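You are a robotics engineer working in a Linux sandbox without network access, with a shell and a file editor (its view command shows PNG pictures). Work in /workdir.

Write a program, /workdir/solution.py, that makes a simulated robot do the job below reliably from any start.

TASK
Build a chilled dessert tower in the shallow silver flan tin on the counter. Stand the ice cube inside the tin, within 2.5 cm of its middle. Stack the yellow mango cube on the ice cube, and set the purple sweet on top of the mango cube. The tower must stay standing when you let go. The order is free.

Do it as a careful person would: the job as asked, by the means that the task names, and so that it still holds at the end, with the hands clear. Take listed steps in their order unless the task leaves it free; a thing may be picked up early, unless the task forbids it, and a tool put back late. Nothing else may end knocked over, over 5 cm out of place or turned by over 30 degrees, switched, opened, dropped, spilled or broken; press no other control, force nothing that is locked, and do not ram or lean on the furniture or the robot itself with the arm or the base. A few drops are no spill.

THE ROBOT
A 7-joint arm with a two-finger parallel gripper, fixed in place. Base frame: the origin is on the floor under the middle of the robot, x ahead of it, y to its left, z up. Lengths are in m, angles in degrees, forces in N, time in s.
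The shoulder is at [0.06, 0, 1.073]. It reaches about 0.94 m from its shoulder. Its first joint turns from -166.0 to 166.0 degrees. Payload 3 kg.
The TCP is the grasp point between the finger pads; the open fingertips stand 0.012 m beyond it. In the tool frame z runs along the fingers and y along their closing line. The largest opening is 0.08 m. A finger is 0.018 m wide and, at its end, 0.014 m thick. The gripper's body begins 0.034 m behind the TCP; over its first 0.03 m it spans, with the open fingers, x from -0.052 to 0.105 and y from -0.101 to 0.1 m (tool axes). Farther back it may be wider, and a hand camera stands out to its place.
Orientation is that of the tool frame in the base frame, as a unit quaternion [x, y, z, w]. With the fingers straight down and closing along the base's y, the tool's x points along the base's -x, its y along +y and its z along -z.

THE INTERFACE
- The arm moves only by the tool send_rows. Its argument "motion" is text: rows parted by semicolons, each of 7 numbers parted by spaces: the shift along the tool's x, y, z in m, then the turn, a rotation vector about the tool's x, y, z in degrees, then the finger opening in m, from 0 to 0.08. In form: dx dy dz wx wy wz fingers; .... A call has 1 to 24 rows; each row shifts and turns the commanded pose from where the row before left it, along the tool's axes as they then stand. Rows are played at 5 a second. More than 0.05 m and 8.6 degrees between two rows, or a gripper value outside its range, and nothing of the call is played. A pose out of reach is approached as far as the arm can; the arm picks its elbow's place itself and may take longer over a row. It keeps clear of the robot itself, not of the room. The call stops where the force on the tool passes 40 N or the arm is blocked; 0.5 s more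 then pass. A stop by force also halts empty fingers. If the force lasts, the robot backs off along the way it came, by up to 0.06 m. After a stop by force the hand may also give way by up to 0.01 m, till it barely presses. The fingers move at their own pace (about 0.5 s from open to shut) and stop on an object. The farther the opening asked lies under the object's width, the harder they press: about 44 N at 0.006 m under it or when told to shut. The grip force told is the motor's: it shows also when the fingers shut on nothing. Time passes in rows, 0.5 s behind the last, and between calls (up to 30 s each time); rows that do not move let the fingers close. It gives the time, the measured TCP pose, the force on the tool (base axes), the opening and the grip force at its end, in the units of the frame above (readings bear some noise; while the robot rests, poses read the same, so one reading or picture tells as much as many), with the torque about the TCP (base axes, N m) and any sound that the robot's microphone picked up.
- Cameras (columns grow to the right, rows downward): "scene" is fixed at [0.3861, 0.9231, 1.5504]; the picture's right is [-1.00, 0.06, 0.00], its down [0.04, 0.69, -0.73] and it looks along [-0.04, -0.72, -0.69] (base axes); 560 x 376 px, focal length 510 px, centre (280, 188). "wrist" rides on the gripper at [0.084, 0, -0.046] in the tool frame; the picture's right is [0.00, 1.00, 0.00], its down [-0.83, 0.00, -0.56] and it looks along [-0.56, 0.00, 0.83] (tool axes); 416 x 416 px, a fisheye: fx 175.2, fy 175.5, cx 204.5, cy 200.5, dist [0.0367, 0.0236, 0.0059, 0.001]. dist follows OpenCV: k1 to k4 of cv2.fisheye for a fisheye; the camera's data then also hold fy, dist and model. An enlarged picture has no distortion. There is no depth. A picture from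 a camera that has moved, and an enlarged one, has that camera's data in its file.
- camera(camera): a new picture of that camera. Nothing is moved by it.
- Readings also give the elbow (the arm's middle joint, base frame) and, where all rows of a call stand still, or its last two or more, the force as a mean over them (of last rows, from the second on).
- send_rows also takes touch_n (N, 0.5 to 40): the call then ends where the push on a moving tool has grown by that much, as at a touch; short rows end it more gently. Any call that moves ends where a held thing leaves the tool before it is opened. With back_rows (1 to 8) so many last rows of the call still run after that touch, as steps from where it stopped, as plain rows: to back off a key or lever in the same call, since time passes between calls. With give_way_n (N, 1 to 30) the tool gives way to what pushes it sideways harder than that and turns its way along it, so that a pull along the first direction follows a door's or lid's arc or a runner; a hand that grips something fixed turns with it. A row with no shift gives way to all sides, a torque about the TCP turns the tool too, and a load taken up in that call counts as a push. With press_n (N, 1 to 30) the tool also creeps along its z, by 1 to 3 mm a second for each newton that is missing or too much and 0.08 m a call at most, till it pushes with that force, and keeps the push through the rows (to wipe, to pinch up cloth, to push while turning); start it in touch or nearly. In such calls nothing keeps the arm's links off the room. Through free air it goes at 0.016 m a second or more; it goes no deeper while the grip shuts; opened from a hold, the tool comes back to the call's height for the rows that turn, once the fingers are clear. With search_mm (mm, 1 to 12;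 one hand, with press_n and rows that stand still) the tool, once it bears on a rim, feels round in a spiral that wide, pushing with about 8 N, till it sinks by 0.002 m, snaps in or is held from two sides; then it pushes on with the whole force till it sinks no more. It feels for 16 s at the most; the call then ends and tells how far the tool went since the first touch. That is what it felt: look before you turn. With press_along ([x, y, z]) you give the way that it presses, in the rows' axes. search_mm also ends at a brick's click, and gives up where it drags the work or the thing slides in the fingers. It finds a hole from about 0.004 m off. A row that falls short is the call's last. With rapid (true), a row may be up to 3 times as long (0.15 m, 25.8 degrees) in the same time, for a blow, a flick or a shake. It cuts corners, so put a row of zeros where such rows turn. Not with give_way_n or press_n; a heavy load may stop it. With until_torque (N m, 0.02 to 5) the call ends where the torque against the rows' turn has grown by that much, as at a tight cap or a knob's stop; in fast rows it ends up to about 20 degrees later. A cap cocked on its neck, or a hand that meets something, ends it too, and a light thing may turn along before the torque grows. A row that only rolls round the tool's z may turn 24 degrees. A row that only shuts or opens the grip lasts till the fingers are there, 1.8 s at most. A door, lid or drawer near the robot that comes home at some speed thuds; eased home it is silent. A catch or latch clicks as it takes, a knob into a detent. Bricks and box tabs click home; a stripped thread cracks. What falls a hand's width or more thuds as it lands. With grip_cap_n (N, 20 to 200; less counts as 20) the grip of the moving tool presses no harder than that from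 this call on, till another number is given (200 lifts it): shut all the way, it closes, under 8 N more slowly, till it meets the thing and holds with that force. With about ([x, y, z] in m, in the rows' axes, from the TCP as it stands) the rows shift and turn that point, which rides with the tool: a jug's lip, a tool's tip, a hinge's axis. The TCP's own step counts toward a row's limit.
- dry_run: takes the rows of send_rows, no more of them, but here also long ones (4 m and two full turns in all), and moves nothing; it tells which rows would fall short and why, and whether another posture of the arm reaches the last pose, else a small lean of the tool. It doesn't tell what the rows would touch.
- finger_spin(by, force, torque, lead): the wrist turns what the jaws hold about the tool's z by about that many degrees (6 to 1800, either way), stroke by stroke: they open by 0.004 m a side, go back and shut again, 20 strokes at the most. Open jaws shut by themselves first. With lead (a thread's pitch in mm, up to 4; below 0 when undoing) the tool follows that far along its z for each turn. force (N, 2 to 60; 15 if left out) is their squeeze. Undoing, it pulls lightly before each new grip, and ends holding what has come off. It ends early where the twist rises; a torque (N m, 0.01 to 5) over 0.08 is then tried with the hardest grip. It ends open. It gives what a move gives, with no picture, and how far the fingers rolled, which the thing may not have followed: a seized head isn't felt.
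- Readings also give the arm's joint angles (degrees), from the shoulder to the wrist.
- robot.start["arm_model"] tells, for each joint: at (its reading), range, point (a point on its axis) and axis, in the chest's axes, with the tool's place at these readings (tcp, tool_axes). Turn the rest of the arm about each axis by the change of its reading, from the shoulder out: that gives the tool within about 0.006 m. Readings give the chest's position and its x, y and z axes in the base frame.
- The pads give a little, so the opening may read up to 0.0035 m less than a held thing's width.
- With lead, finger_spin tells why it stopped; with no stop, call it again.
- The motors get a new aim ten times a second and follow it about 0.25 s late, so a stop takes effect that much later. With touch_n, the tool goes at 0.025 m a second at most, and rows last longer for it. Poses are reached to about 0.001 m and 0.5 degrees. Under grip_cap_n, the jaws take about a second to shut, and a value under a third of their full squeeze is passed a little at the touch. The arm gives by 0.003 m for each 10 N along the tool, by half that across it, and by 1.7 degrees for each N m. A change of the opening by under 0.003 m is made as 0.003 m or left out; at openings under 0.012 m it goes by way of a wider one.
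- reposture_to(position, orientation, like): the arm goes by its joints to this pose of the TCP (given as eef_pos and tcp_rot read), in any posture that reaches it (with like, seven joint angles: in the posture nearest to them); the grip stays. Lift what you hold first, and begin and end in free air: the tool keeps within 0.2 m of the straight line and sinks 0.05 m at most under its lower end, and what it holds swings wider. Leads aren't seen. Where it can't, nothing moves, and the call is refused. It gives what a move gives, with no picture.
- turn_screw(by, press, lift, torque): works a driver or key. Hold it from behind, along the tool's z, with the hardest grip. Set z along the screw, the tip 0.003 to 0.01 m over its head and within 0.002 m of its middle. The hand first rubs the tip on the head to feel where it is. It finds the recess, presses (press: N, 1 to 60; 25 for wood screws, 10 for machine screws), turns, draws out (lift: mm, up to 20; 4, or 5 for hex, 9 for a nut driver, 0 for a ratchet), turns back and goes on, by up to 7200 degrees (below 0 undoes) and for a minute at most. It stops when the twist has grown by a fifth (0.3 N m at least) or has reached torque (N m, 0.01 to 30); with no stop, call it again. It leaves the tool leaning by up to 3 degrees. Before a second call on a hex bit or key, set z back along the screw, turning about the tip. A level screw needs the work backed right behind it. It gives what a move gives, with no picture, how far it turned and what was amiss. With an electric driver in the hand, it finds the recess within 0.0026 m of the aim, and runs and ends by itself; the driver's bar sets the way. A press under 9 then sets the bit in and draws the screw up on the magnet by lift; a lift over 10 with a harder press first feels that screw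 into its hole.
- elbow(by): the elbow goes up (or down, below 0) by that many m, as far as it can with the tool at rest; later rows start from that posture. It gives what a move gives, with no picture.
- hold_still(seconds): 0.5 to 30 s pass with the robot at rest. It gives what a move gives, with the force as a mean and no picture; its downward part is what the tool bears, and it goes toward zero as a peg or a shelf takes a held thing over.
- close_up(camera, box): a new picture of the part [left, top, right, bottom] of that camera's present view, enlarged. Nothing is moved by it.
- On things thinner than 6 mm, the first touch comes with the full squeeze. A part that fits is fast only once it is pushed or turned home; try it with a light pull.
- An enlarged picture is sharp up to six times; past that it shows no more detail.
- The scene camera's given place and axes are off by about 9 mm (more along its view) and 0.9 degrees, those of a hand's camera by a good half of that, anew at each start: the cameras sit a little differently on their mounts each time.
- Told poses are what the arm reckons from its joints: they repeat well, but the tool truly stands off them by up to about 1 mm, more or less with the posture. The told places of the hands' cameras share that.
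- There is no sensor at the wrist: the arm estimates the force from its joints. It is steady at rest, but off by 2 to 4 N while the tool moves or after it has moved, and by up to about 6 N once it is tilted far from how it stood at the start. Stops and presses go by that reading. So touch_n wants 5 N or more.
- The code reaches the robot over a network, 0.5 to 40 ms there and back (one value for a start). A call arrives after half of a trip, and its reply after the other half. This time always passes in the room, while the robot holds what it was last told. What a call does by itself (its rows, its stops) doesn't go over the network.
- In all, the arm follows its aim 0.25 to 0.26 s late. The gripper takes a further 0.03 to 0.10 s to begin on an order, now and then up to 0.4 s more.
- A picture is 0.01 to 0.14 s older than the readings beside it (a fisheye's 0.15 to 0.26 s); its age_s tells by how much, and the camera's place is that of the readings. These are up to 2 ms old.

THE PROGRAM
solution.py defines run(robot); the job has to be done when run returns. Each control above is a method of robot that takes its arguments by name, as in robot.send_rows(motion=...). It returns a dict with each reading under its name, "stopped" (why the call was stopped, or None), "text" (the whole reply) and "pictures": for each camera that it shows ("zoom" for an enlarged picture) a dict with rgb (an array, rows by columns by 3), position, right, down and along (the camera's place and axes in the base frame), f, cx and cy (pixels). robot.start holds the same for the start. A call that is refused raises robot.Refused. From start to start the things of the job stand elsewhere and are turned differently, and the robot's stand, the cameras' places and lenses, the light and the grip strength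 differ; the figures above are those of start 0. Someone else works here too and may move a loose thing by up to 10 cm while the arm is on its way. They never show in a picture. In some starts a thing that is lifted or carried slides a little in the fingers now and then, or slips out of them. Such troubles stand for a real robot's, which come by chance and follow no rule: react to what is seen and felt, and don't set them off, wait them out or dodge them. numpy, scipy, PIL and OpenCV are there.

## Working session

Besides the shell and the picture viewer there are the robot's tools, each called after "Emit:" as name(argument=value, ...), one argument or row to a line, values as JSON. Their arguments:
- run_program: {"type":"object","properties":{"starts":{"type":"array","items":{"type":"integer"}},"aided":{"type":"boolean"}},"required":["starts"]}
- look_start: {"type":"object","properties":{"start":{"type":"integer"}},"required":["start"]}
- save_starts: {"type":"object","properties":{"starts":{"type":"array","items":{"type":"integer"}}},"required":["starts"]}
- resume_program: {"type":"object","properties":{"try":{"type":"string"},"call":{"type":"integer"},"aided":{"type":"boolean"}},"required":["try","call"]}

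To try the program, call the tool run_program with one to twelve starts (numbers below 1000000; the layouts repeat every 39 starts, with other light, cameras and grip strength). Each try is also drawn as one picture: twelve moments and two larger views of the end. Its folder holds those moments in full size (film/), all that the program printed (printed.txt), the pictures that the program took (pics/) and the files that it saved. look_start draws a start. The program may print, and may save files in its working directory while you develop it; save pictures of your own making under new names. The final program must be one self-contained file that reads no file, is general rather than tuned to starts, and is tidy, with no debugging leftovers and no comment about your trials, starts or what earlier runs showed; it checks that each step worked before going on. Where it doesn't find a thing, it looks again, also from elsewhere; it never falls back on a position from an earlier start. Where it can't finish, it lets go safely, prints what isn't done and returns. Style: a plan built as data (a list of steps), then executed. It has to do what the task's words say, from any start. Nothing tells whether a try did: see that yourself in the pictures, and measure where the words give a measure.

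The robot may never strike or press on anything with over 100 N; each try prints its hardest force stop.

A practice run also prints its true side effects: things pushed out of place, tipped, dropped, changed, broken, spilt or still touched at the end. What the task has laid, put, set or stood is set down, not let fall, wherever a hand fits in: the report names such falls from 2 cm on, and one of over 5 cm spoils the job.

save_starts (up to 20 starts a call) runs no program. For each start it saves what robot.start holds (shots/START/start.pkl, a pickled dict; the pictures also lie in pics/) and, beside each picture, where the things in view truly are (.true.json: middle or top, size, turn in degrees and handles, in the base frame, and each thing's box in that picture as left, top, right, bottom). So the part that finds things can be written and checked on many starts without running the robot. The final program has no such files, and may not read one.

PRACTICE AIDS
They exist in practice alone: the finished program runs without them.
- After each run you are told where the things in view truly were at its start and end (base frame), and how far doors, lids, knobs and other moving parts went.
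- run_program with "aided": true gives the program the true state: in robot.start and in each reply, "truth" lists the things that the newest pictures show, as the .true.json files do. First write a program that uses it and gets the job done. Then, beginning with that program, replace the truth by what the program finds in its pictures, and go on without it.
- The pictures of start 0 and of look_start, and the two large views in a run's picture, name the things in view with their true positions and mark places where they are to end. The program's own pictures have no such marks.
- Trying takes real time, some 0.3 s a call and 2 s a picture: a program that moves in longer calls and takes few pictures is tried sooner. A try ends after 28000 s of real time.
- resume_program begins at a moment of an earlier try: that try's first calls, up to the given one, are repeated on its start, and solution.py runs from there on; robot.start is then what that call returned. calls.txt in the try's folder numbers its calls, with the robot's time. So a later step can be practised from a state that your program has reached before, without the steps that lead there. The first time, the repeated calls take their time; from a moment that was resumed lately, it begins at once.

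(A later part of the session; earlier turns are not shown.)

View /workdir/dev/a.png

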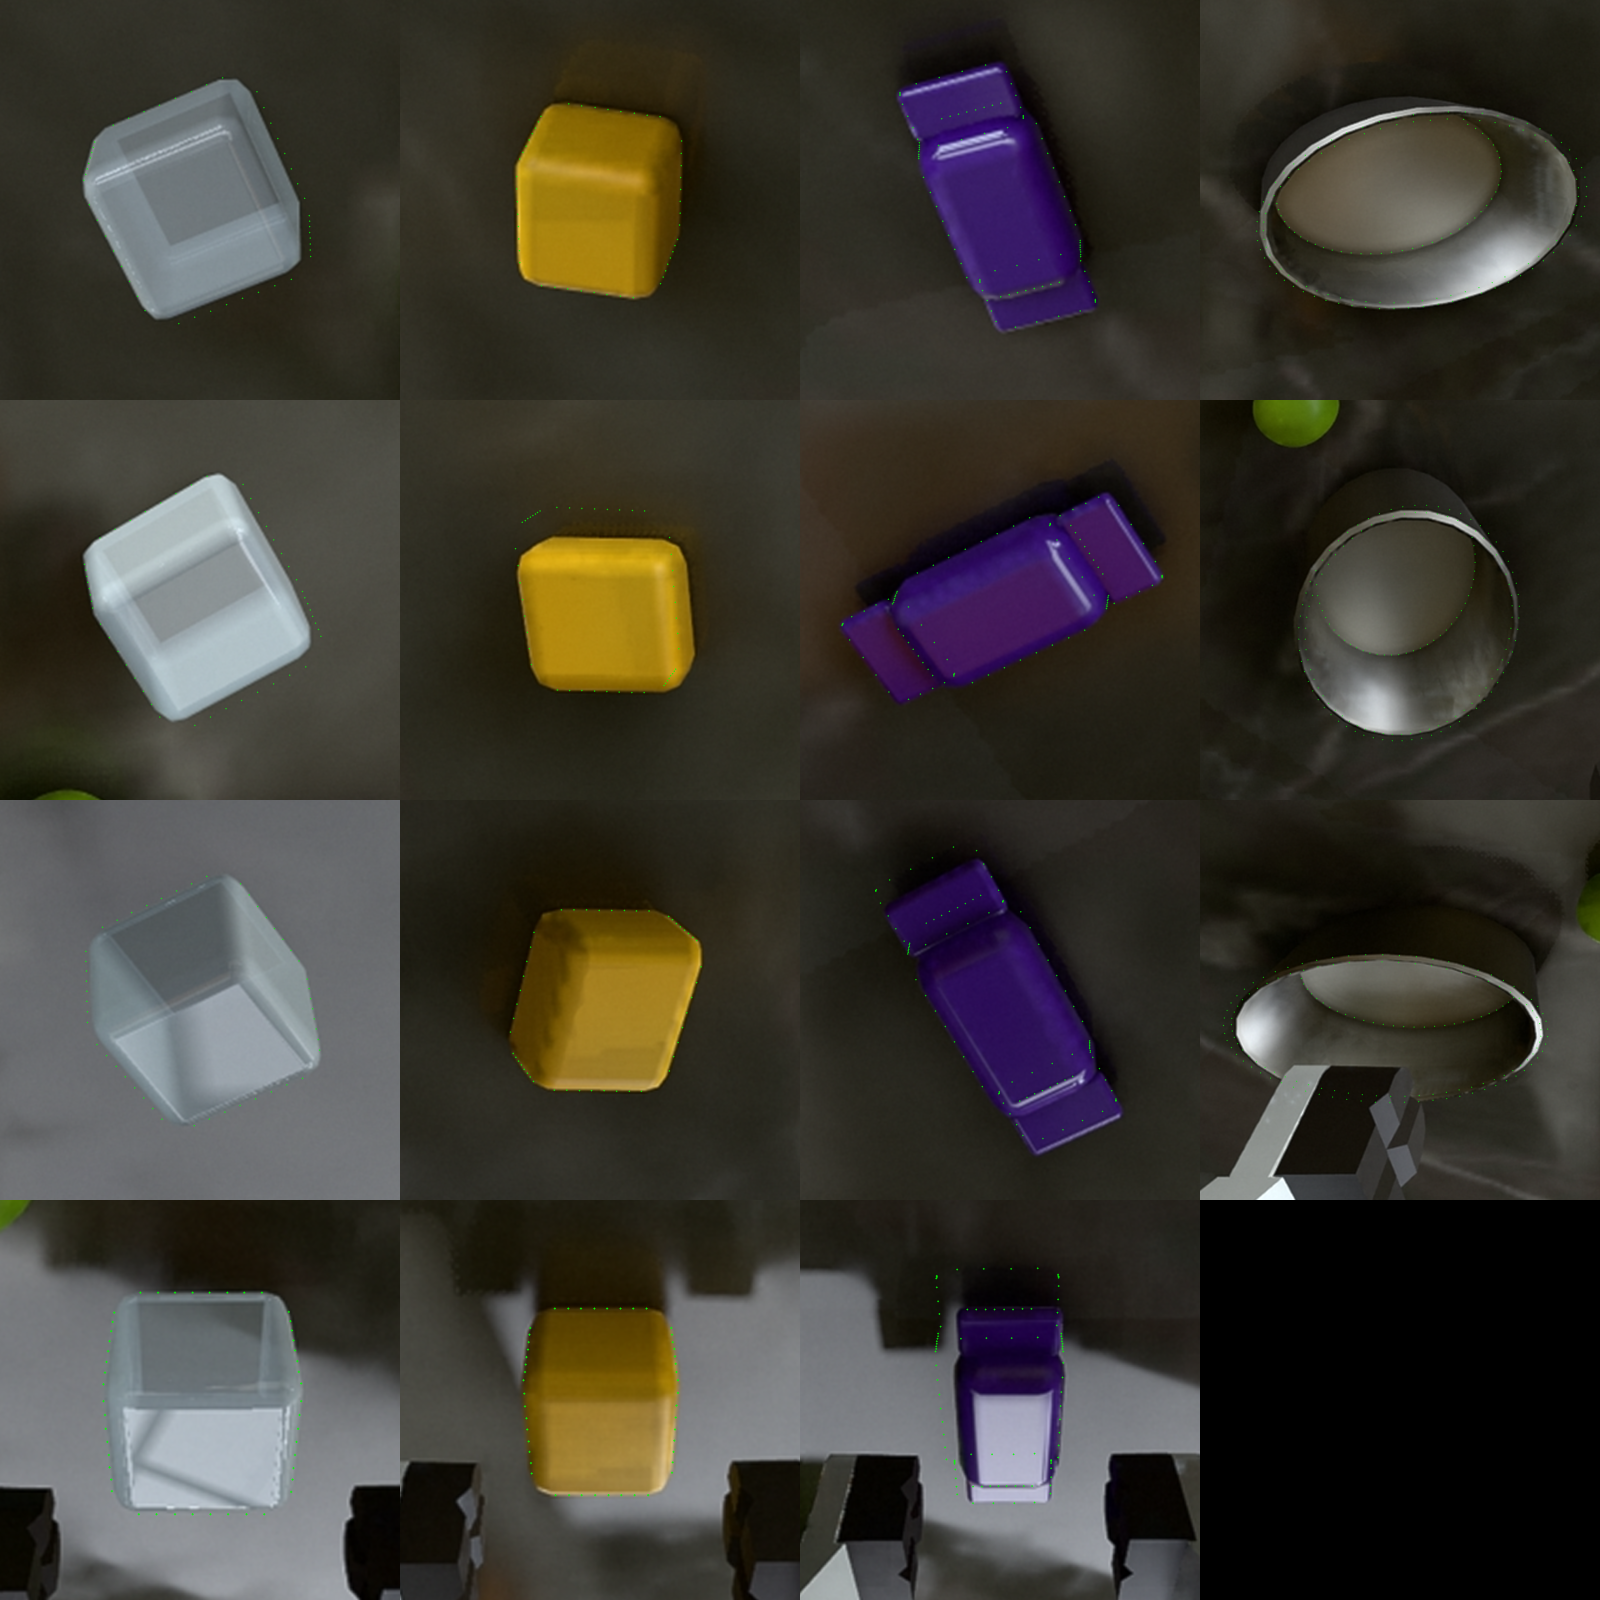

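```bash
cd /workdir; ls; ls dev runs; cat dev/p1_motion.py
```

```text
dev
pics
runs
shots
solution.py
start0
dev:
a.png
aid_main.py
aim.py
b.png
calls.py
lib.py
ov.py
ov0.png
ov1.png
ov2.png
ov3.png
ow.png
p1_motion.py
p2_vision.py
pick.py
sheet.py
st.py
t1.py
t_plan.py
truth.py

runs:
003_start0
004_start0
005_start0
005_start13
005_start37
006_start1
006_start10
006_start12
006_start2
006_start20
006_start28
006_start3
006_start31
006_start4
006_start5
006_start6
006_start8
007_start46
007_start48
007_start49
007_start50
007_start53
007_start54
007_start55
007_start56
007_start57
007_start58
007_start60
007_start70
"""Build a tower of ice cube, mango cube and sweet in the flan tin."""
from dataclasses import dataclass, replace
from itertools import product

import cv2
import numpy as np
from scipy.spatial.transform import Rotation

# The room and the things (m, degrees).
COUNTER = 0.900
TIN_RIM = np.array([0.061, 0.040])
TIN_FLOOR = np.array([0.046, 0.031])
TIN_HEIGHT, TIN_BASE = 0.036, 0.004
SIZES = {
    "tin": (0.122, 0.080, 0.036),
    "ice": (0.030, 0.030, 0.026),
    "mango": (0.028, 0.024, 0.020),
    "sweet": (0.034, 0.020, 0.013),
    "lime": (0.030, 0.030, 0.026),
}
SWEET_LENGTH = 0.054

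# The arm and the hand.
SHOULDER = np.array([0.06, 0.0, 1.073])
UPPER_ARM, FOREARM, FOREARM_BEND = 0.3266, 0.3928, np.radians(12.1)
WRIST_OFFSET, WRIST_TO_TCP = 0.088, 0.207
MAX_STRETCH = 0.7165
ROLL_RANGE = (-203.0, 110.0)
FINGERTIP, FINGER_HALF_WIDTH, FULL_OPENING = 0.012, 0.009, 0.08
UP = np.array([0.0, 0.0, 1.0])


class Trouble(Exception):
    """A step did not work out as planned."""


def unit(v):
    return v / np.maximum(np.linalg.norm(v, axis=-1, keepdims=True), 1e-9)


def direction(angle):
    return np.array([np.cos(np.radians(angle)), np.sin(np.radians(angle)), 0.0])


def bearing(point):
    return np.degrees(np.arctan2(point[1] - SHOULDER[1], point[0] - SHOULDER[0]))


def wrap(angle, period=360.0):
    return (angle + period / 2) % period - period / 2


def turned(yaw):
    return np.column_stack([direction(yaw), direction(yaw + 90), UP])


# ------------------------------------------------------------------ the arm

@dataclass(frozen=True)
class Pose:
    """A tool pose with a level closing line.

    The camera's side of the hand faces `heading`; `lean` raises that side and
    swings the fingers toward it, which lengthens the arm's reach.
    """
    point: np.ndarray
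    heading: float
    lean: float = 0.0

    @property
    def axes(self):
        ahead = direction(self.heading)
        c, s = np.cos(np.radians(self.lean)), np.sin(np.radians(self.lean))
        return np.column_stack([c * ahead + s * UP, direction(self.heading - 90), s * ahead - c * UP])

    def shifted(self, by):
        return replace(self, point=self.point + by)

    def at_height(self, z):
        return self.shifted((z - self.point[2]) * UP)

    def wrist(self):
        """The shoulder-to-wrist distance and the last joint's angle, elbow up."""
        x, y, z = self.axes.T
        flange = self.point - WRIST_TO_TCP * z - SHOULDER
        forearm = unit(flange)
        for _ in range(3):
            offset = unit(forearm - (forearm @ z) * z)
            wrist = flange - WRIST_OFFSET * offset
            span = np.linalg.norm(wrist)
            cosine = (span ** 2 + FOREARM ** 2 - UPPER_ARM ** 2) / (2 * span * FOREARM)
            slope = np.arcsin(wrist[2] / span) - np.arccos(min(cosine, 1.0)) - FOREARM_BEND
            forearm = unit(wrist * [1, 1, 0]) * np.cos(slope) + UP * np.sin(slope)
        roll = np.degrees(np.arctan2(offset @ y, -offset @ x))
        return span, wrap(roll + 45) - 45

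    def reachable(self):
        span, roll = self.wrist()
        return span <= MAX_STRETCH and ROLL_RANGE[0] <= roll <= ROLL_RANGE[1]

    def drawn_in(self):
        """This pose, pulled toward the shoulder as far as the reach demands."""
        pose = self
        for _ in range(3):
            pose = pose.shifted(-max(pose.wrist()[0] - MAX_STRETCH, 0) * direction(bearing(pose.point)))
        return pose

    def unwound(self):
        """This pose with the heading that the last joint gets to within its range."""
        middle = bearing(self.point) - 135
        return replace(self, heading=middle + wrap(self.heading - middle))


class Arm:
    """Moves the tool along straight lines and keeps the newest readings."""

    def __init__(self, robot):
        self.robot = robot
        self.reading = robot.start
        self.aim = self.point, self.axes
        self.opening = FULL_OPENING

    @property
    def point(self):
        return np.array(self.reading["eef_pos"])

    @property
    def axes(self):
        return Rotation.from_quat(self.reading["tcp_rot"]).as_matrix()

    @property
    def pose(self):
        """The commanded pose."""
        point, (x, y, _) = self.aim[0], self.aim[1].T
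        return Pose(point, np.degrees(np.arctan2(y[1], y[0])) + 90, np.degrees(np.arcsin(x[2]))).unwound()

    @property
    def width(self):
        return self.reading["gripper_width"]

    @property
    def force(self):
        return np.array(self.reading["wrist_force"])

    def follow(self, poses, **options):
        """Play one row for each pose; return why the arm stopped early, or None."""
        for first in range(0, len(poses), 24):
            (point, axes), rows = self.aim, []
            for pose in poses[first:first + 24]:
                turn = Rotation.from_matrix(axes.T @ pose.axes).as_rotvec(degrees=True)
                rows.append([*(axes.T @ (pose.point - point)), *turn, self.opening])
                point, axes = pose.point, pose.axes
            motion = ";".join(" ".join(f"{value:.5f}" for value in row) for row in rows)
            self.reading = self.robot.send_rows(motion=motion, **options)
            stopped = self.reading["stopped"] or ("out of reach" in self.reading["text"] and "out of reach")
            self.aim = (self.point, self.axes) if stopped else (point, axes)
            if stopped:
                return stopped
        return None

    def line(self, start, goal, step):
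        goal = goal.unwound()
        turn = np.hypot(goal.heading - start.heading, goal.lean - start.lean)
        count = int(np.ceil(max(np.linalg.norm(goal.point - start.point) / step, turn / 7.0, 0.1)))
        return [Pose(start.point + s * (goal.point - start.point),
                     start.heading + s * (goal.heading - start.heading),
                     start.lean + s * (goal.lean - start.lean)).drawn_in()
                for s in np.arange(1, count + 1) / count]

    def move(self, *goals, step=0.025):
        """Go through the goals and settle at the last one."""
        poses = [self.pose]
        for goal in goals:
            poses += self.line(poses[-1], goal, step)
        stopped = self.follow(poses[1:] + poses[-1:])
        if stopped:
            raise Trouble(f"a move was stopped: {stopped}")
        if np.linalg.norm(self.point - poses[-1].point) > 0.004:
            raise Trouble("the arm fell short of a pose")

    def feel(self, goal, step):
        """Go slowly toward the goal; tell whether something was touched on the way."""
        stopped = self.follow(self.line(self.pose, goal, step), touch_n=6)
        return bool(stopped) or self.point[2] > goal.point[2] + 0.002

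    def travel(self, goal, height):
        """Go to the goal, crossing the counter at no less than the given height."""
        here = self.pose
        self.move(here.at_height(max(height, here.point[2])), goal.at_height(max(height, goal.point[2])), goal)

    def grip(self, opening):
        self.opening = opening
        self.reading = self.robot.send_rows(motion=";".join([f"0 0 0 0 0 0 {opening:.4f}"] * 2))


# ------------------------------------------------------------------ the things

@dataclass(frozen=True)
class Thing:
    """A thing that rests on one of its faces; `size` is along its own level axes and up."""
    name: str
    centre: np.ndarray
    yaw: float
    size: tuple
    score: float = 0.0

    @property
    def foot(self):
        return self.centre[2] - self.size[2] / 2

    @property
    def top(self):
        return self.centre[2] + self.size[2] / 2

    @property
    def seat(self):
        """The height at which something put on or in this thing rests."""
        return self.foot + TIN_BASE if self.name == "tin" else self.top

    def distance(self, points):
        """How far each point lies from this thing (below 0: inside it)."""
        local = (points - self.centre) @ turned(self.yaw)
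        above = points[:, 2] - self.top
        if self.name == "tin":
            rise = np.clip((points[:, 2:] - self.seat) / (TIN_HEIGHT - TIN_BASE), 0, 1)
            inner = ellipse_distance(local[:, :2], TIN_FLOOR + rise * (TIN_RIM - 0.003 - TIN_FLOOR))
            aside = np.maximum(-inner, ellipse_distance(local[:, :2], TIN_RIM))
        else:
            half = np.array([SWEET_LENGTH if self.name == "sweet" else self.size[0], self.size[1]]) / 2
            beyond = np.abs(local[:, :2]) - half
            aside = np.linalg.norm(np.maximum(beyond, 0), axis=1) + np.minimum(beyond.max(axis=1), 0)
        return np.where((aside > 0) & (above > 0), np.hypot(aside, above), np.maximum(aside, above))


def ellipse_distance(points, half):
    radius = np.maximum(np.linalg.norm(points / half, axis=-1), 1e-6)
    return (radius - 1) * radius / np.maximum(np.linalg.norm(points / half ** 2, axis=-1), 1e-6)


# ------------------------------------------------------------------ choosing a grasp

def hand_points(opening):
    """Points on the fingers and on the underside of the hand, in the tool frame."""
    fingers = [(x, side * (opening / 2 + part * thickness), z)
               for z, thickness in ((0.012, 0.014), (0.004, 0.015), (-0.004, 0.017), (-0.012, 0.021),
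                                    (-0.020, 0.025), (-0.028, 0.027))
               for x in (-0.01, 0.0, 0.01) for side in (-1, 1) for part in (0.0, 0.5, 1.0)]
    body = product(np.linspace(-0.052, 0.105, 24), np.linspace(-0.1, 0.1, 15), [-0.034])
    return np.array(fingers + list(body))


def clearance(pose, opening, obstacles):
    points = pose.point + hand_points(opening) @ pose.axes.T
    gaps = [thing.distance(points).min() for thing in obstacles]
    return min(gaps + [points[108:, 2].min() - COUNTER - 0.004])


def crowding(gap):
    """The cost of passing this close to something."""
    return (max(0.008 - gap, 0) / 0.002) ** 2


@dataclass(frozen=True)
class Transfer:
    pick: Pose
    place: Pose
    width: float
    opening: float
    cost: float = 0.0


LEANS = (0, 8, 14, 19, 23, 27, 30, 33)
TIP_HEIGHTS = {"ice": (0.009, 0.014), "mango": (0.004, 0.008), "sweet": (0.002,)}
HOVER = 0.055
RELEASE_GAP = 0.007


def tcp_height(tip, lean):
    """The TCP's height when the fingers' lowest corner is at `tip`."""
    return tip + FINGERTIP * np.cos(np.radians(lean)) + FINGER_HALF_WIDTH * np.sin(np.radians(lean))


def workable(pose):
    return pose.reachable() and pose.shifted(0.03 * UP).wrist()[0] <= MAX_STRETCH + 0.001


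def picks(thing, obstacles, lean, tip, heading_now):
    """Ways to take the thing by two opposite faces: (cost, pose, width, opening)."""
    point = np.array([*thing.centre[:2], tcp_height(thing.foot + tip, lean)])
    for quarter in range(0, 4, 2 if thing.name == "sweet" else 1):
        pose = Pose(point, thing.yaw + 90 * quarter, lean).unwound()
        if workable(pose):
            width = thing.size[1 - quarter % 2]
            for gap, cost in ((0.012, 0.0), (0.007, 1.5)):
                cost += crowding(clearance(pose, width + gap, obstacles))
                yield cost + abs(pose.heading - heading_now) / 200, pose, width, width + gap


def places(support, obstacles, lean, rise, width, heading_now):
    """Ways to set a held thing on the support, the TCP `rise` over its foot: (cost, pose)."""
    shifts = (0.0, 0.004, 0.008) if support.name == "tin" else (0.0,)
    for turn in np.arange(0, 360, 10):
        for shift in shifts:
            point = np.array([*support.centre[:2], support.seat + rise]) - shift * direction(bearing(support.centre))
            pose = Pose(point, support.yaw + turn, lean).unwound()
            if workable(pose):
                cost = crowding(clearance(pose, width + RELEASE_GAP, obstacles)) + shift / 0.002
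                yield cost + abs(wrap(turn, 90)) / 20 + abs(pose.heading - heading_now) / 200, pose
                break


def plan_transfer(thing, support, others, heading_now):
    """The least cramped and least leaning way to take the thing and set it on the support."""
    best = None
    for lean, (rank, tip) in product(LEANS, enumerate(TIP_HEIGHTS[thing.name])):
        base = lean / 8 + 2 * rank
        if best and base >= best.cost:
            continue
        for cost, pick, width, opening in sorted(picks(thing, others, lean, tip, heading_now), key=lambda o: o[0])[:1]:
            around = [other for other in others if other.name != support.name or other.name == "tin"]
            for more, place in places(support, around, lean, pick.point[2] - thing.foot, width, pick.heading):
                if best is None or base + cost + more < best.cost:
                    best = Transfer(pick, place, width, opening, base + cost + more)
    if best is None:
        raise Trouble(f"the {thing.name} or the {support.name} is out of reach")
    return best
```

```bash
cd /workdir; cat dev/p2_vision.py; cat dev/truth.py; cat dev/aid_main.py; cat dev/lib.py; cat dev/t1.py
```

```text
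# ------------------------------------------------------------------ matching outlines in pictures

COLOURS = {"mango": (0.55, 0.45, -1.0), "sweet": (0.15, -1.0, 0.85), "lime": (-0.7, 1.0, -0.3)}
BEVELS = {"ice": 0.003, "mango": 0.003, "sweet": 0.004, "lime": 0.007}
WRAPPER_END = (0.012, 0.018, 0.003)
RIM_RADIUS = 0.0012


class Picture:
    """A picture with its camera; `mount` is a shift and a turn that correct the camera's data."""

    def __init__(self, data, mount=np.zeros(6)):
        self.data = data
        self.rgb = data["rgb"].astype(np.float32)
        told = np.column_stack([data["right"], data["down"], data["along"]])
        self.eye = data["position"] + told @ mount[:3]
        self.axes = told @ Rotation.from_rotvec(mount[3:]).as_matrix()
        self.fields = {}

    def project(self, points):
        data = self.data
        x, y, z = np.moveaxis(((points - self.eye) @ self.axes).astype(np.float32), -1, 0)
        if "dist" in data:
            aside = np.hypot(x, y) + 1e-9
            angle = np.arctan2(aside, z)
            scale = angle * np.polyval([*data["dist"][::-1], 1.0], angle * angle) / aside
        else:
            scale = 1 / np.maximum(z, 1e-3)
        pixels = [x * scale * data["f"] + data["cx"], y * scale * data.get("fy", data["f"]) + data["cy"]]
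        return np.stack(pixels, axis=-1).astype(np.float32) - 0.5

    def scale(self, point):
        """Pixels to the metre at this point."""
        ray = unit(point - self.eye)
        across = 0.001 * unit(np.cross(ray, self.axes[:, :2].T))
        return float(np.linalg.norm(self.project(point + across) - self.project(point), axis=1).mean()) / 0.001

    def edges(self, name, blur):
        """For a coloured thing, unit gradients of its colour; else edge directions with doubled angles."""
        key = name in COLOURS and name, blur
        if key not in self.fields:
            image = (self.rgb @ np.float32(COLOURS[name]))[..., None] if name in COLOURS else self.rgb
            image = cv2.GaussianBlur(image, (0, 0), blur).reshape(image.shape)
            if name not in COLOURS:
                image = image - cv2.GaussianBlur(image, (0, 0), 3 * blur)
            down, right = np.gradient(image * 2.5 * blur, axis=(0, 1))
            strength = np.sqrt((right ** 2 + down ** 2).mean(axis=2))
            peak = cv2.dilate(strength, np.ones((2 * int(2 * blur) + 1,) * 2, np.uint8))
            if name in COLOURS:
                field = np.dstack([right, down]) / (peak + 12)[..., None]
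            else:
                field = np.dstack([(right ** 2 - down ** 2).mean(axis=2), (2 * right * down).mean(axis=2)])
                field /= (peak ** 2 + 5 ** 2)[..., None]
            self.fields[key] = field.astype(np.float32)
        return self.fields[key]

    def match(self, name, size, centres, axes, blur):
        """How well the thing's outline lies on edges of the picture (1 at best), for many poses."""
        eyes = np.einsum("nij,ni->nj", axes, self.eye - centres).astype(np.float32)
        points, tangents, weights = outline(name, size, eyes, 2 if len(centres) > 500 else 6)
        back = axes.transpose(0, 2, 1)
        pixels = self.project(centres[:, None] + points @ back)
        run = self.project(centres[:, None] + (points + 0.001 * tangents) @ back) - pixels
        length = np.hypot(run[..., 0], run[..., 1]) + 1e-6
        across, down = -run[..., 1] / length, run[..., 0] / length
        if name not in COLOURS:
            across, down = across ** 2 - down ** 2, 2 * across * down
        found = cv2.remap(self.edges(name, blur), pixels, None, cv2.INTER_LINEAR)
        weights = weights * length
        return (weights * (found[..., 0] * across + found[..., 1] * down)).sum(axis=1) / (weights.sum(axis=1) + 1e-9)


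def box_outline(size, bevel, middle, eyes, count):
    """Points, clockwise tangents and weights along the silhouette of a bevelled box."""
    half, basis = np.array(size) / 2 - bevel, np.eye(3)
    rows = [(middle + (2 * (i + 0.5) / count - 1) * half[k] * basis[k]
             + a * half[k - 2] * basis[k - 2] + b * half[k - 1] * basis[k - 1],
             a * basis[k - 2], b * basis[k - 1], a * b * basis[k], np.full(3, half[k]))
            for k in range(3) for a in (-1, 1) for b in (-1, 1) for i in range(count)]
    cores, first, second, tangents, lengths = np.array(rows, np.float32).transpose(1, 0, 2)
    to_first = eyes @ first.T - (cores * first).sum(axis=1)
    to_second = eyes @ second.T - (cores * second).sum(axis=1)
    share = bevel / (np.hypot(to_first, to_second) + 1e-9)
    points = cores + (share * np.abs(to_second))[..., None] * first + (share * np.abs(to_first))[..., None] * second
    return points, -np.sign(to_first)[..., None] * tangents, (to_first * to_second < 0) * lengths[:, 0]


def tin_outline(eyes, count):
    """Both sides of the tin's rim, and the part of its floor's edge that shows."""
    angles = np.linspace(0, 2 * np.pi, 8 * count, endpoint=False)
    circle = np.column_stack([np.cos(angles), np.sin(angles)])
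    rim, floor = (np.insert(circle * half, 2, z - TIN_HEIGHT / 2, axis=1) for half, z in
                  ((TIN_RIM - RIM_RADIUS, TIN_HEIGHT - RIM_RADIUS), (TIN_FLOOR, TIN_BASE)))
    rim_tangent, floor_tangent = (np.roll(ring, -1, 0) - np.roll(ring, 1, 0) for ring in (rim, floor))
    side = RIM_RADIUS * unit(np.cross(rim_tangent, eyes[:, None] - rim))
    rays = eyes[:, None] - floor
    exits = floor + rays * (TIN_HEIGHT - TIN_BASE) / rays[..., 2:]
    shows = np.linalg.norm(exits[..., :2] / (TIN_RIM - 0.003), axis=-1) < 1
    points = np.concatenate([rim + side, rim - side, floor + 0 * side], axis=1)
    weights = np.concatenate([np.ones(shows.shape), np.full(shows.shape, 0.5), shows], axis=1)
    return points, np.concatenate([rim_tangent, rim_tangent, floor_tangent]) / 0.02, weights


def outline(name, size, eyes, count):
    if name == "tin":
        return tin_outline(eyes, count)
    parts = [box_outline(size, BEVELS[name], np.zeros(3), eyes, count)]
    if name == "sweet":
        end = WRAPPER_END if size[1] > size[2] else (WRAPPER_END[0], WRAPPER_END[2], WRAPPER_END[1])
        reach = (SWEET_LENGTH - end[0]) / 2
        parts += [box_outline(end, 0.001, np.array([side * reach, 0, 0]), eyes, count // 2) for side in (-1, 1)]
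        parts[1:] = [(points, tangents, 2 * weights) for points, tangents, weights in parts[1:]]
    return tuple(np.concatenate(pieces, axis=1) for pieces in zip(*parts))


def blur_for(step, scale):
    """The smoothing, in pixels, that suits a search in steps of this many metres."""
    return max(1.0, 2 ** (np.round(2 * np.log2(0.6 * step * scale)) / 2))


def climb(picture, name, size, centre, axes, freedoms, step):
    """Refine a pose along the given freedoms (rows: shift and turn); return centre, axes and score."""
    moves = np.array(list(product((0, -1, 1), repeat=len(freedoms)))) @ np.array(freedoms)
    scale = picture.scale(centre)
    while step > 0.00012:
        turns = Rotation.from_rotvec(step * moves[:, 3:] / (0.4 * size[0])).as_matrix()
        for _ in range(4):
            centres, rotations = centre + step * moves[:, :3], turns @ axes
            scores = picture.match(name, size, centres, rotations, blur_for(step, scale))
            best = scores.argmax()
            centre, axes = centres[best], rotations[best]
            if best == 0:
                break
        step /= 2
    return centre, axes, scores[best]


ON_LEVEL = [(1, 0, 0, 0, 0, 0), (0, 1, 0, 0, 0, 0), (0, 0, 0, 0, 0, 1)]


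def settle(picture, thing, step, loose=False):
    """The thing, moved over its level to where it fits the picture; if loose, also along the line of sight."""
    freedoms = ON_LEVEL + loose * [(*4 * unit(thing.centre - picture.eye), 0, 0, 0)]
    centre, axes, score = climb(picture, thing.name, thing.size, thing.centre, turned(thing.yaw), freedoms, step)
    return replace(thing, centre=centre, yaw=np.degrees(np.arctan2(axes[1, 0], axes[0, 0])), score=score)


def grid(middle, reach, step):
    ticks = np.arange(-reach, reach + step / 2, step)
    offsets = np.array([(x, y, 0.0) for x in ticks for y in ticks])
    return middle + offsets[np.linalg.norm(offsets, axis=1) <= reach]


def search(picture, name, size, spots, step, count):
    """The best separate matches for the thing with its centre near one of the spots, best first."""
    if not len(spots):
        return []
    period = 90 if size[0] == size[1] else 180
    yaws = np.linspace(0, period, int(np.ceil(np.radians(period) * 0.35 * size[0] / step)), endpoint=False)
    blur = blur_for(step, picture.scale(np.median(spots, axis=0)))
    batches = np.array_split(spots, 1 + len(spots) // 4000)
    scores = np.array([np.concatenate([
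        picture.match(name, size, batch, np.broadcast_to(turned(yaw), (len(batch), 3, 3)), blur)
        for batch in batches]) for yaw in yaws])
    best, found = scores.max(axis=0), []
    while len(found) < count and best.max() > 0:
        at = best.argmax()
        found.append(settle(picture, Thing(name, spots[at], yaws[scores[:, at].argmax()], size), step / 2))
        best[np.linalg.norm(spots - spots[at], axis=1) < 1.5 * step + 0.15 * size[0]] = 0
    return sorted(found, key=lambda thing: -thing.score)
NAMES={'ice cube':'ice','frozen mango chunk':'mango','milk sweet':'sweet','llanera':'tin','calamansi':'lime'}
def things_of(truth):
    out={}
    for t in truth:
        n=NAMES.get(t['name'])
        if n=='tin': out[n]=Thing(n,np.array(t['top'])+[0,0,0.014],t['yaw'],SIZES[n])
        elif n: out[n]=Thing(n,np.array([*t['centre'][:2],t['centre'][2]+(0.0005 if n=='sweet' else 0)]),t['yaw'],SIZES[n])
    return out
import pickle
class Rec:
    def __init__(s,robot): s.r=robot; s.start=robot.start; s.log=[]; s.Refused=robot.Refused; s.truth={}; s.tag=''
    def __getattr__(s,n):
        def f(**kw):
            r=getattr(s.r,n)(**kw)
            s.log.append((n,s.tag,kw,r))
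            if r.get('pictures') and 'truth' in r: s.truth.update(things_of(r['truth']))
            return r
        return f
def proj(p,P):
    q=(P-p['position'])@np.array([p['right'],p['down'],p['along']]).T
    if 'dist' not in p: return q[:2]/q[2]*p['f']+[p['cx'],p['cy']],q[2]
    r=np.hypot(*q[:2]); t=np.arctan2(r,q[2]); k=p['dist']; td=t*(1+k[0]*t**2+k[1]*t**4+k[2]*t**6+k[3]*t**8)
    return q[:2]/r*td*[p['f'],p['fy']]+[p['cx'],p['cy']],np.linalg.norm(q)
def run(robot):
    R=Rec(robot); R.truth=things_of(robot.start['truth']); arm=Arm(R)
    errs=[]
    F=open('dbg.txt','w')
    def dbg(*a): print(*a,file=F,flush=True)
    def look(tag,box=(120,130,290,320),fish=False):
        errs.append(round(1000*np.linalg.norm(arm.point-arm.aim[0]),1))
        R.tag=tag
        old=dict(R.truth)
        if fish: r=R.camera(camera='wrist')
        if box: R.close_up(camera='wrist',box=list(box))
        for k,v in R.truth.items():
            if k in old and k!=held and np.linalg.norm(v.centre-old[k].centre)>0.003: print('MOVED',k,'at',tag,'t',arm.reading['t'],np.round(old[k].centre,3),np.round(v.centre,3))
        if held: dbg('  ',tag,arm.reading['t'],'in hand',np.round(1000*(R.truth[held].centre-arm.point)@arm.axes,1),'w',arm.width,'F',arm.force,[ (t.get('tilt'),t['yaw']) for t in R.log[-1][3]['truth'] if NAMES.get(t['name'])==held])
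        if fish: return r['pictures']['wrist']
    def zoom(cam,p,n,tag):
        uv,d=proj(p,R.truth[n].centre); h=p['f']*(0.085 if n=='tin' else 0.05)/d
        H,W=p['rgb'].shape[:2]
        if cam=='wrist' and np.linalg.norm(uv-[p['cx'],p['cy']])>195: return
        R.tag=tag+' '+n
        try: R.close_up(camera=cam,box=[int(v) for v in (max(uv[0]-h,0),max(uv[1]-h,0),min(uv[0]+h,W),min(uv[1]+h,H))])
        except robot.Refused as e: print('refused',e)
    held=None
    try:
        T=R.truth
        for n in ('ice','tin'): zoom('scene',robot.start['pictures']['scene'],n,'scene')
        mid=np.mean([T[k].centre for k in('ice','mango','sweet','tin')],axis=0)
        for i,(rel,z) in enumerate(((-260,1.12),(-180,1.14),(-90,1.08))):
            h=bearing(mid)+rel
            v=Pose(np.array([*mid[:2],z])+0.07*direction(h),h,0).drawn_in()
            arm.travel(v,1.05); p=look('survey',None,True)
            for n in('ice','mango','sweet','tin'): zoom('wrist',p,n,'survey')
        for n,sup in(('ice','tin'),('mango','ice'),('sweet','mango')):
          for attempt in range(3):
           try:
            def plan(): return plan_transfer(T[n],T[sup],[v for k,v in T.items() if k!=n],arm.pose.heading)
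            for i in range(4):
                c=T[n].centre; b=plan(); arm.opening=0.08
                arm.travel(b.pick.shifted(0.07*UP),0.99); look('hover '+n,fish=True)
                if np.linalg.norm(T[n].centre-c)>0.002: continue
                arm.opening=b.opening
                arm.move(b.pick.at_height(tcp_height(T[n].top+0.008,b.pick.lean))); look('low '+n)
                if np.linalg.norm(T[n].centre-c)<0.002: break
            dbg(n,b)
            for sh,gap in ((0,b.opening-b.width),(0,.005),(.005,.005),(-.005,.005)):
                pk=b.pick.shifted(sh*direction(b.pick.heading))
                if gap==.005:
                    arm.move(arm.pose.shifted(.003*UP)); arm.grip(b.width+gap); arm.move(pk.at_height(arm.pose.point[2]))
                if not arm.feel(pk,0.003): break
                print('BLOCKED',n,sh,gap,arm.point[2],arm.force)
            arm.grip(0.0); held=n; rise=arm.point[2]-T[n].foot
            look('grip '+n)
            arm.move(arm.pose.at_height(1.0)); look('lift '+n)
            for i in range(4):
                c=T[sup].centre
                around=[v for k,v in T.items() if k!=n and(k!=sup or k=='tin')]
                place=min(places(T[sup],around,b.pick.lean,rise,b.width,arm.pose.heading),key=lambda o:o[0])[1]
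                arm.travel(place.at_height(max(T[sup].top,0.936)+rise+0.045),1.0); look('over '+n,(110,110,300,330),True)
                if np.linalg.norm(T[sup].centre-c)<0.002: break
            if arm.width<0.005: raise Trouble('empty')
            off=T[n].centre-arm.point
            place=replace(place,point=np.array([*(place.point-off)[:2],T[sup].seat+T[n].size[2]/2-off[2]]))
            arm.move(place.shifted(0.008*UP),step=0.01); look('near '+n)
            f0=arm.force
            s=arm.feel(place.shifted(-0.005*UP),0.001)
            dbg('  touch',s,np.round(1000*(arm.point-place.point),1),f0,arm.force)
            look('touch '+n)
            arm.grip(b.width+RELEASE_GAP); held=None
            arm.move(arm.pose.shifted(0.07*UP),step=0.01); arm.grip(0.08); look('done '+n,fish=True)
            print(n,np.round(1000*(T[n].centre-T[sup].centre)),end=' ')
            break
           except Trouble as e:
            print('TROUBLE',n,arm.reading['t'],e); dbg(arm.reading['text']); held=None; arm.grip(0.08); arm.move(arm.pose.at_height(1.03)); look('trouble '+n,fish=True); R.camera(camera='scene')
        print('maxerr',max(errs))
        R.tag='end';R.camera(camera='scene')
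    finally:
        pickle.dump((robot.start,R.log),open('log.pkl','wb'))
import pickle,glob,time,json,sys,re
exec(open('dev/p1_motion.py').read()); exec(open('dev/p2_vision.py').read()); exec(open('dev/truth.py').read())
def shots(d):
    """yield tag,kind,picture data,truth,reading"""
    st,log=pickle.load(open(d+'/log.pkl','rb')); rd=st; T=things_of(st['truth'])
    for c,p in st['pictures'].items(): yield 'start',c,p,dict(T),rd
    for n,tag,kw,r in log:
        if 'eef_pos' in r: rd=r
        if r.get('pictures'):
            T.update(things_of(r['truth']))
            for c,p in r['pictures'].items(): yield tag,(c if c!='zoom' else 'zoom_'+kw['camera']),p,dict(T),rd
def draw(pic,things,k=1,col=(0,255,0),im=None):
    if im is None: im=cv2.resize(pic.data['rgb'][:,:,::-1],None,fx=k,fy=k,interpolation=cv2.INTER_CUBIC)
    for t in things:
        A=turned(t.yaw); P,_,w=outline(t.name,t.size,((pic.eye-t.centre)@A)[None],8)
        for u in pic.project(t.centre+P[0][w[0]>0]@A.T):
            cv2.circle(im,(int((u[0]+.5)*k),int((u[1]+.5)*k)),1,col,-1)
    return im
def sheet(ims,cols,path='dev/a.png'):
    h=max(i.shape[0] for i in ims);w=max(i.shape[1] for i in ims)
    ims=[np.pad(i,((0,h-i.shape[0]),(0,w-i.shape[1]),(0,0))) for i in ims]
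    ims+=[ims[0]*0]*(-len(ims)%cols)
    cv2.imwrite(path,np.vstack([np.hstack(ims[i:i+cols]) for i in range(0,len(ims),cols)]))
def crop(pic,t,im,k,half=None):
    u=pic.project(t.centre)*k; h=int(half or k*pic.scale(t.centre)*(0.075 if t.name=='tin' else 0.034))
    im=np.pad(im,((h,h),(h,h),(0,0))); x,y=int(u[0]),int(u[1])
    return cv2.resize(im[max(y,0):y+2*h,max(x,0):x+2*h],(400,400),interpolation=cv2.INTER_AREA)
exec(open('dev/lib.py').read())
ims=[]
for tag,kind,p,T,rd in shots('runs/007_start60'):
    if kind=='zoom_wrist' and tag.startswith(('survey','low')):
        n=tag.split()[1]; pic=Picture(p); t0=time.time()
        f=search(pic,n,SIZES[n],grid(T[n].centre,0.015,0.003),0.003,2)
        g=settle(pic,f[0],0.001,True)
        print(tag,np.round(1000*(g.centre-T[n].centre),1),round(wrap(g.yaw-T[n].yaw,90),1),[round(x.score,2) for x in f],round(g.score,2),'%.2fs'%(time.time()-t0))
        ims.append(crop(pic,g,draw(pic,[g],3),3))
sheet(ims,4)
```

View /workdir/dev/a.png

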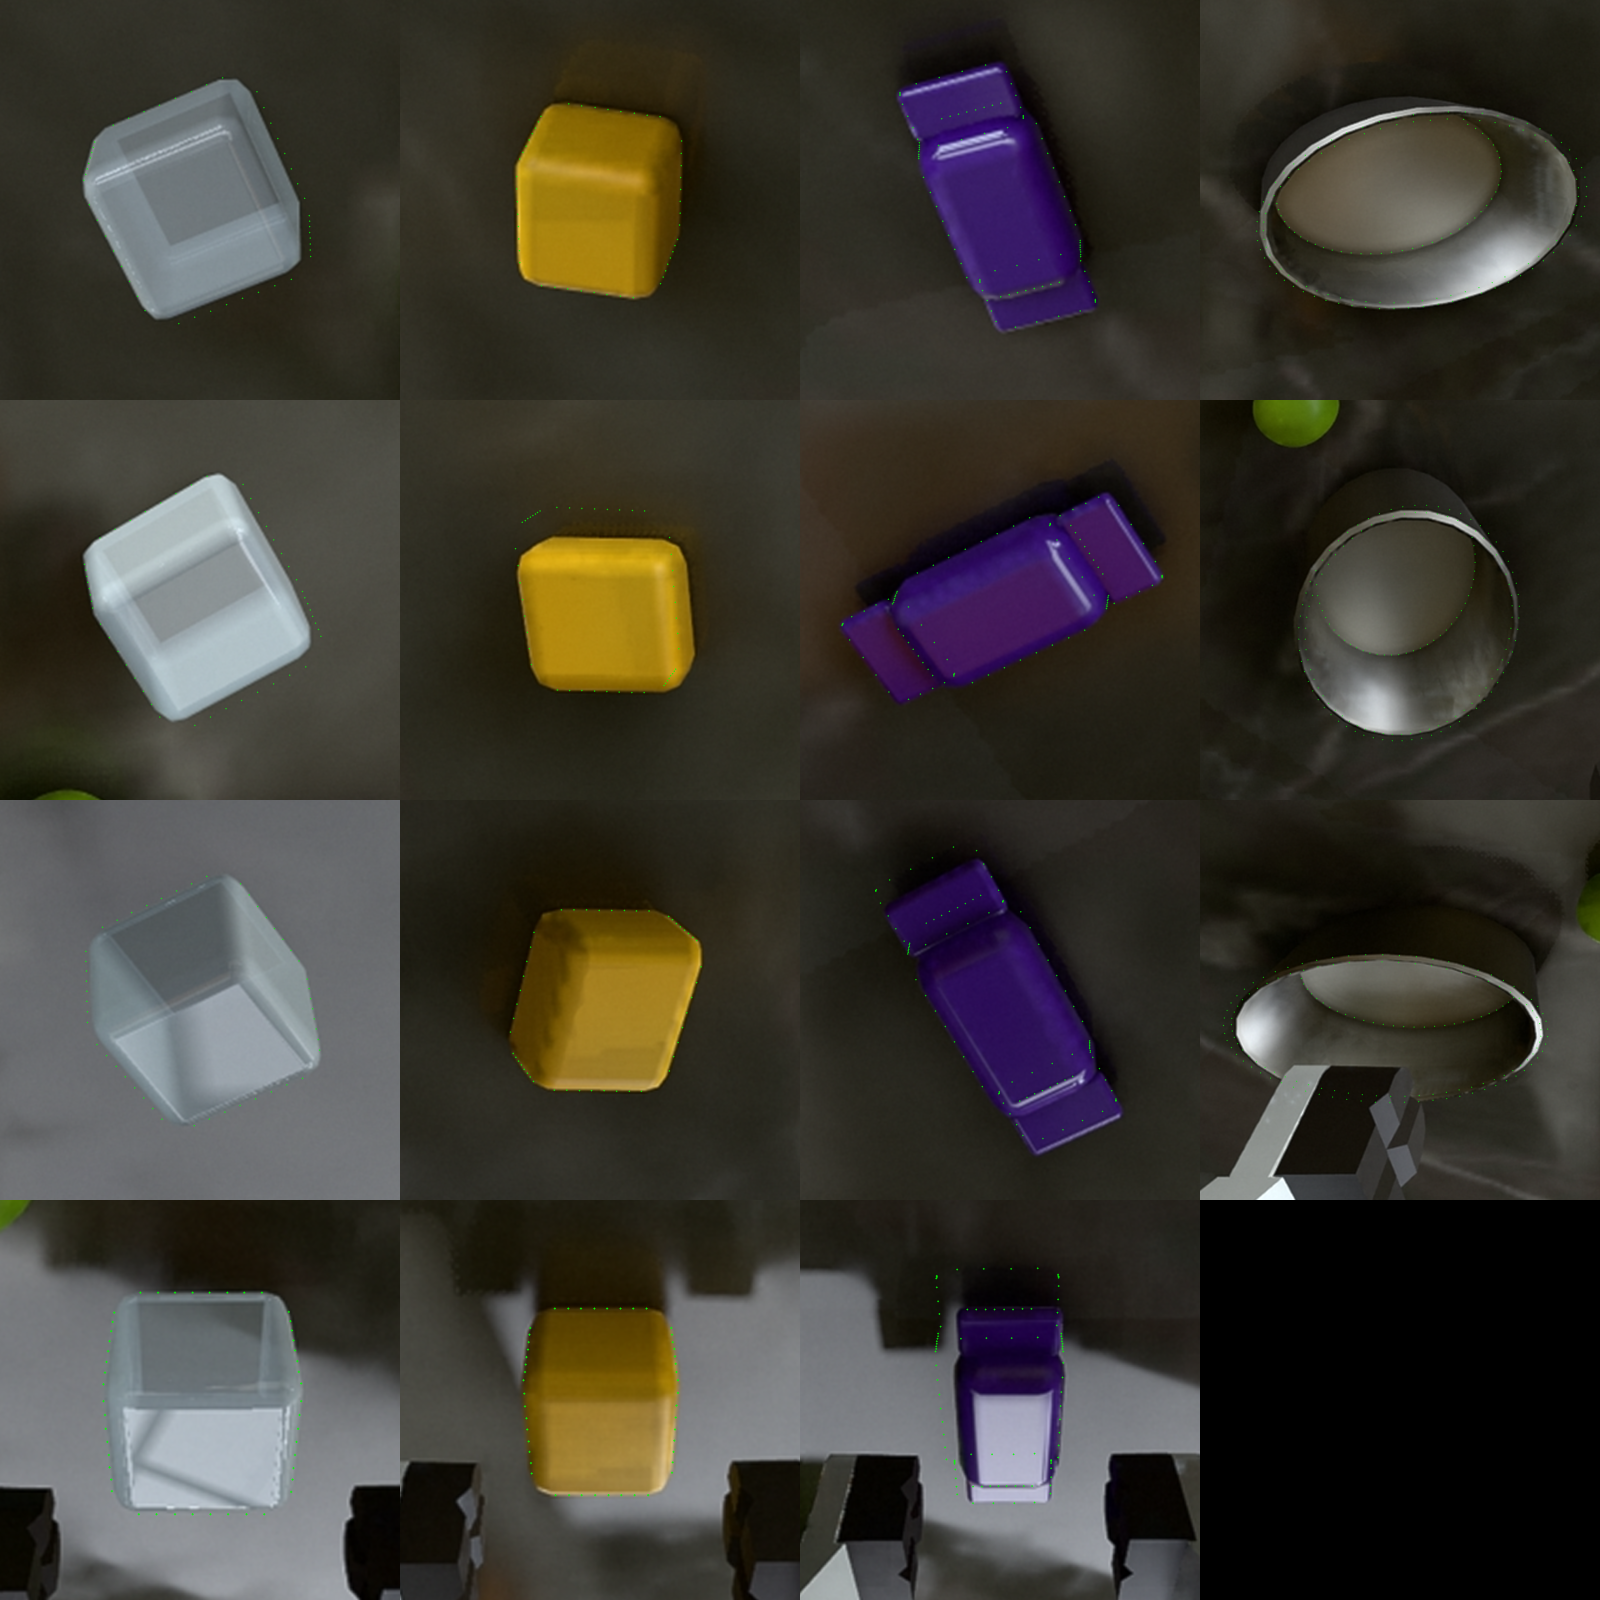

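```bash
cd /workdir; cat dev/pick.py; cat shots/0/*scene*.true.json 2>/dev/null | head -80; ls shots/0 shots/0/pics; ls runs/007_start60
```

```text
import sys,pickle,cv2,numpy as np,re,glob
# usage: pick.py kind regex runs...
kind,pat=sys.argv[1:3]; ims=[]
for d in sys.argv[3:]:
  st,log=pickle.load(open(d+'/log.pkl','rb'))
  for n,tag,kw,r in log:
    for c,p in r.get('pictures',{}).items():
        if c==kind and re.search(pat,tag):
            i=p['rgb'][:,:,::-1]; k=320/max(i.shape); i=cv2.resize(i,None,fx=k,fy=k,interpolation=cv2.INTER_AREA)
            o=np.zeros((320,320,3),np.uint8); o[:i.shape[0],:i.shape[1]]=i
            cv2.putText(o,d.split('start')[-1]+' '+tag,(3,15),0,.5,(0,255,0),1); ims.append(o)
ims=ims[:25]+[ims[0]*0]*4
cv2.imwrite('dev/a.png',np.vstack([np.hstack(ims[r*5:r*5+5]) for r in range(len(ims)//5)]))
shots/0:
pics
start.pkl

shots/0/pics:
000_scene.json
000_scene.png
000_scene.true.json
000_wrist.json
000_wrist.png
000_wrist.true.json
calls.txt
dbg.txt
film
film.png
log.pkl
pics
printed.txt
solution.py
```

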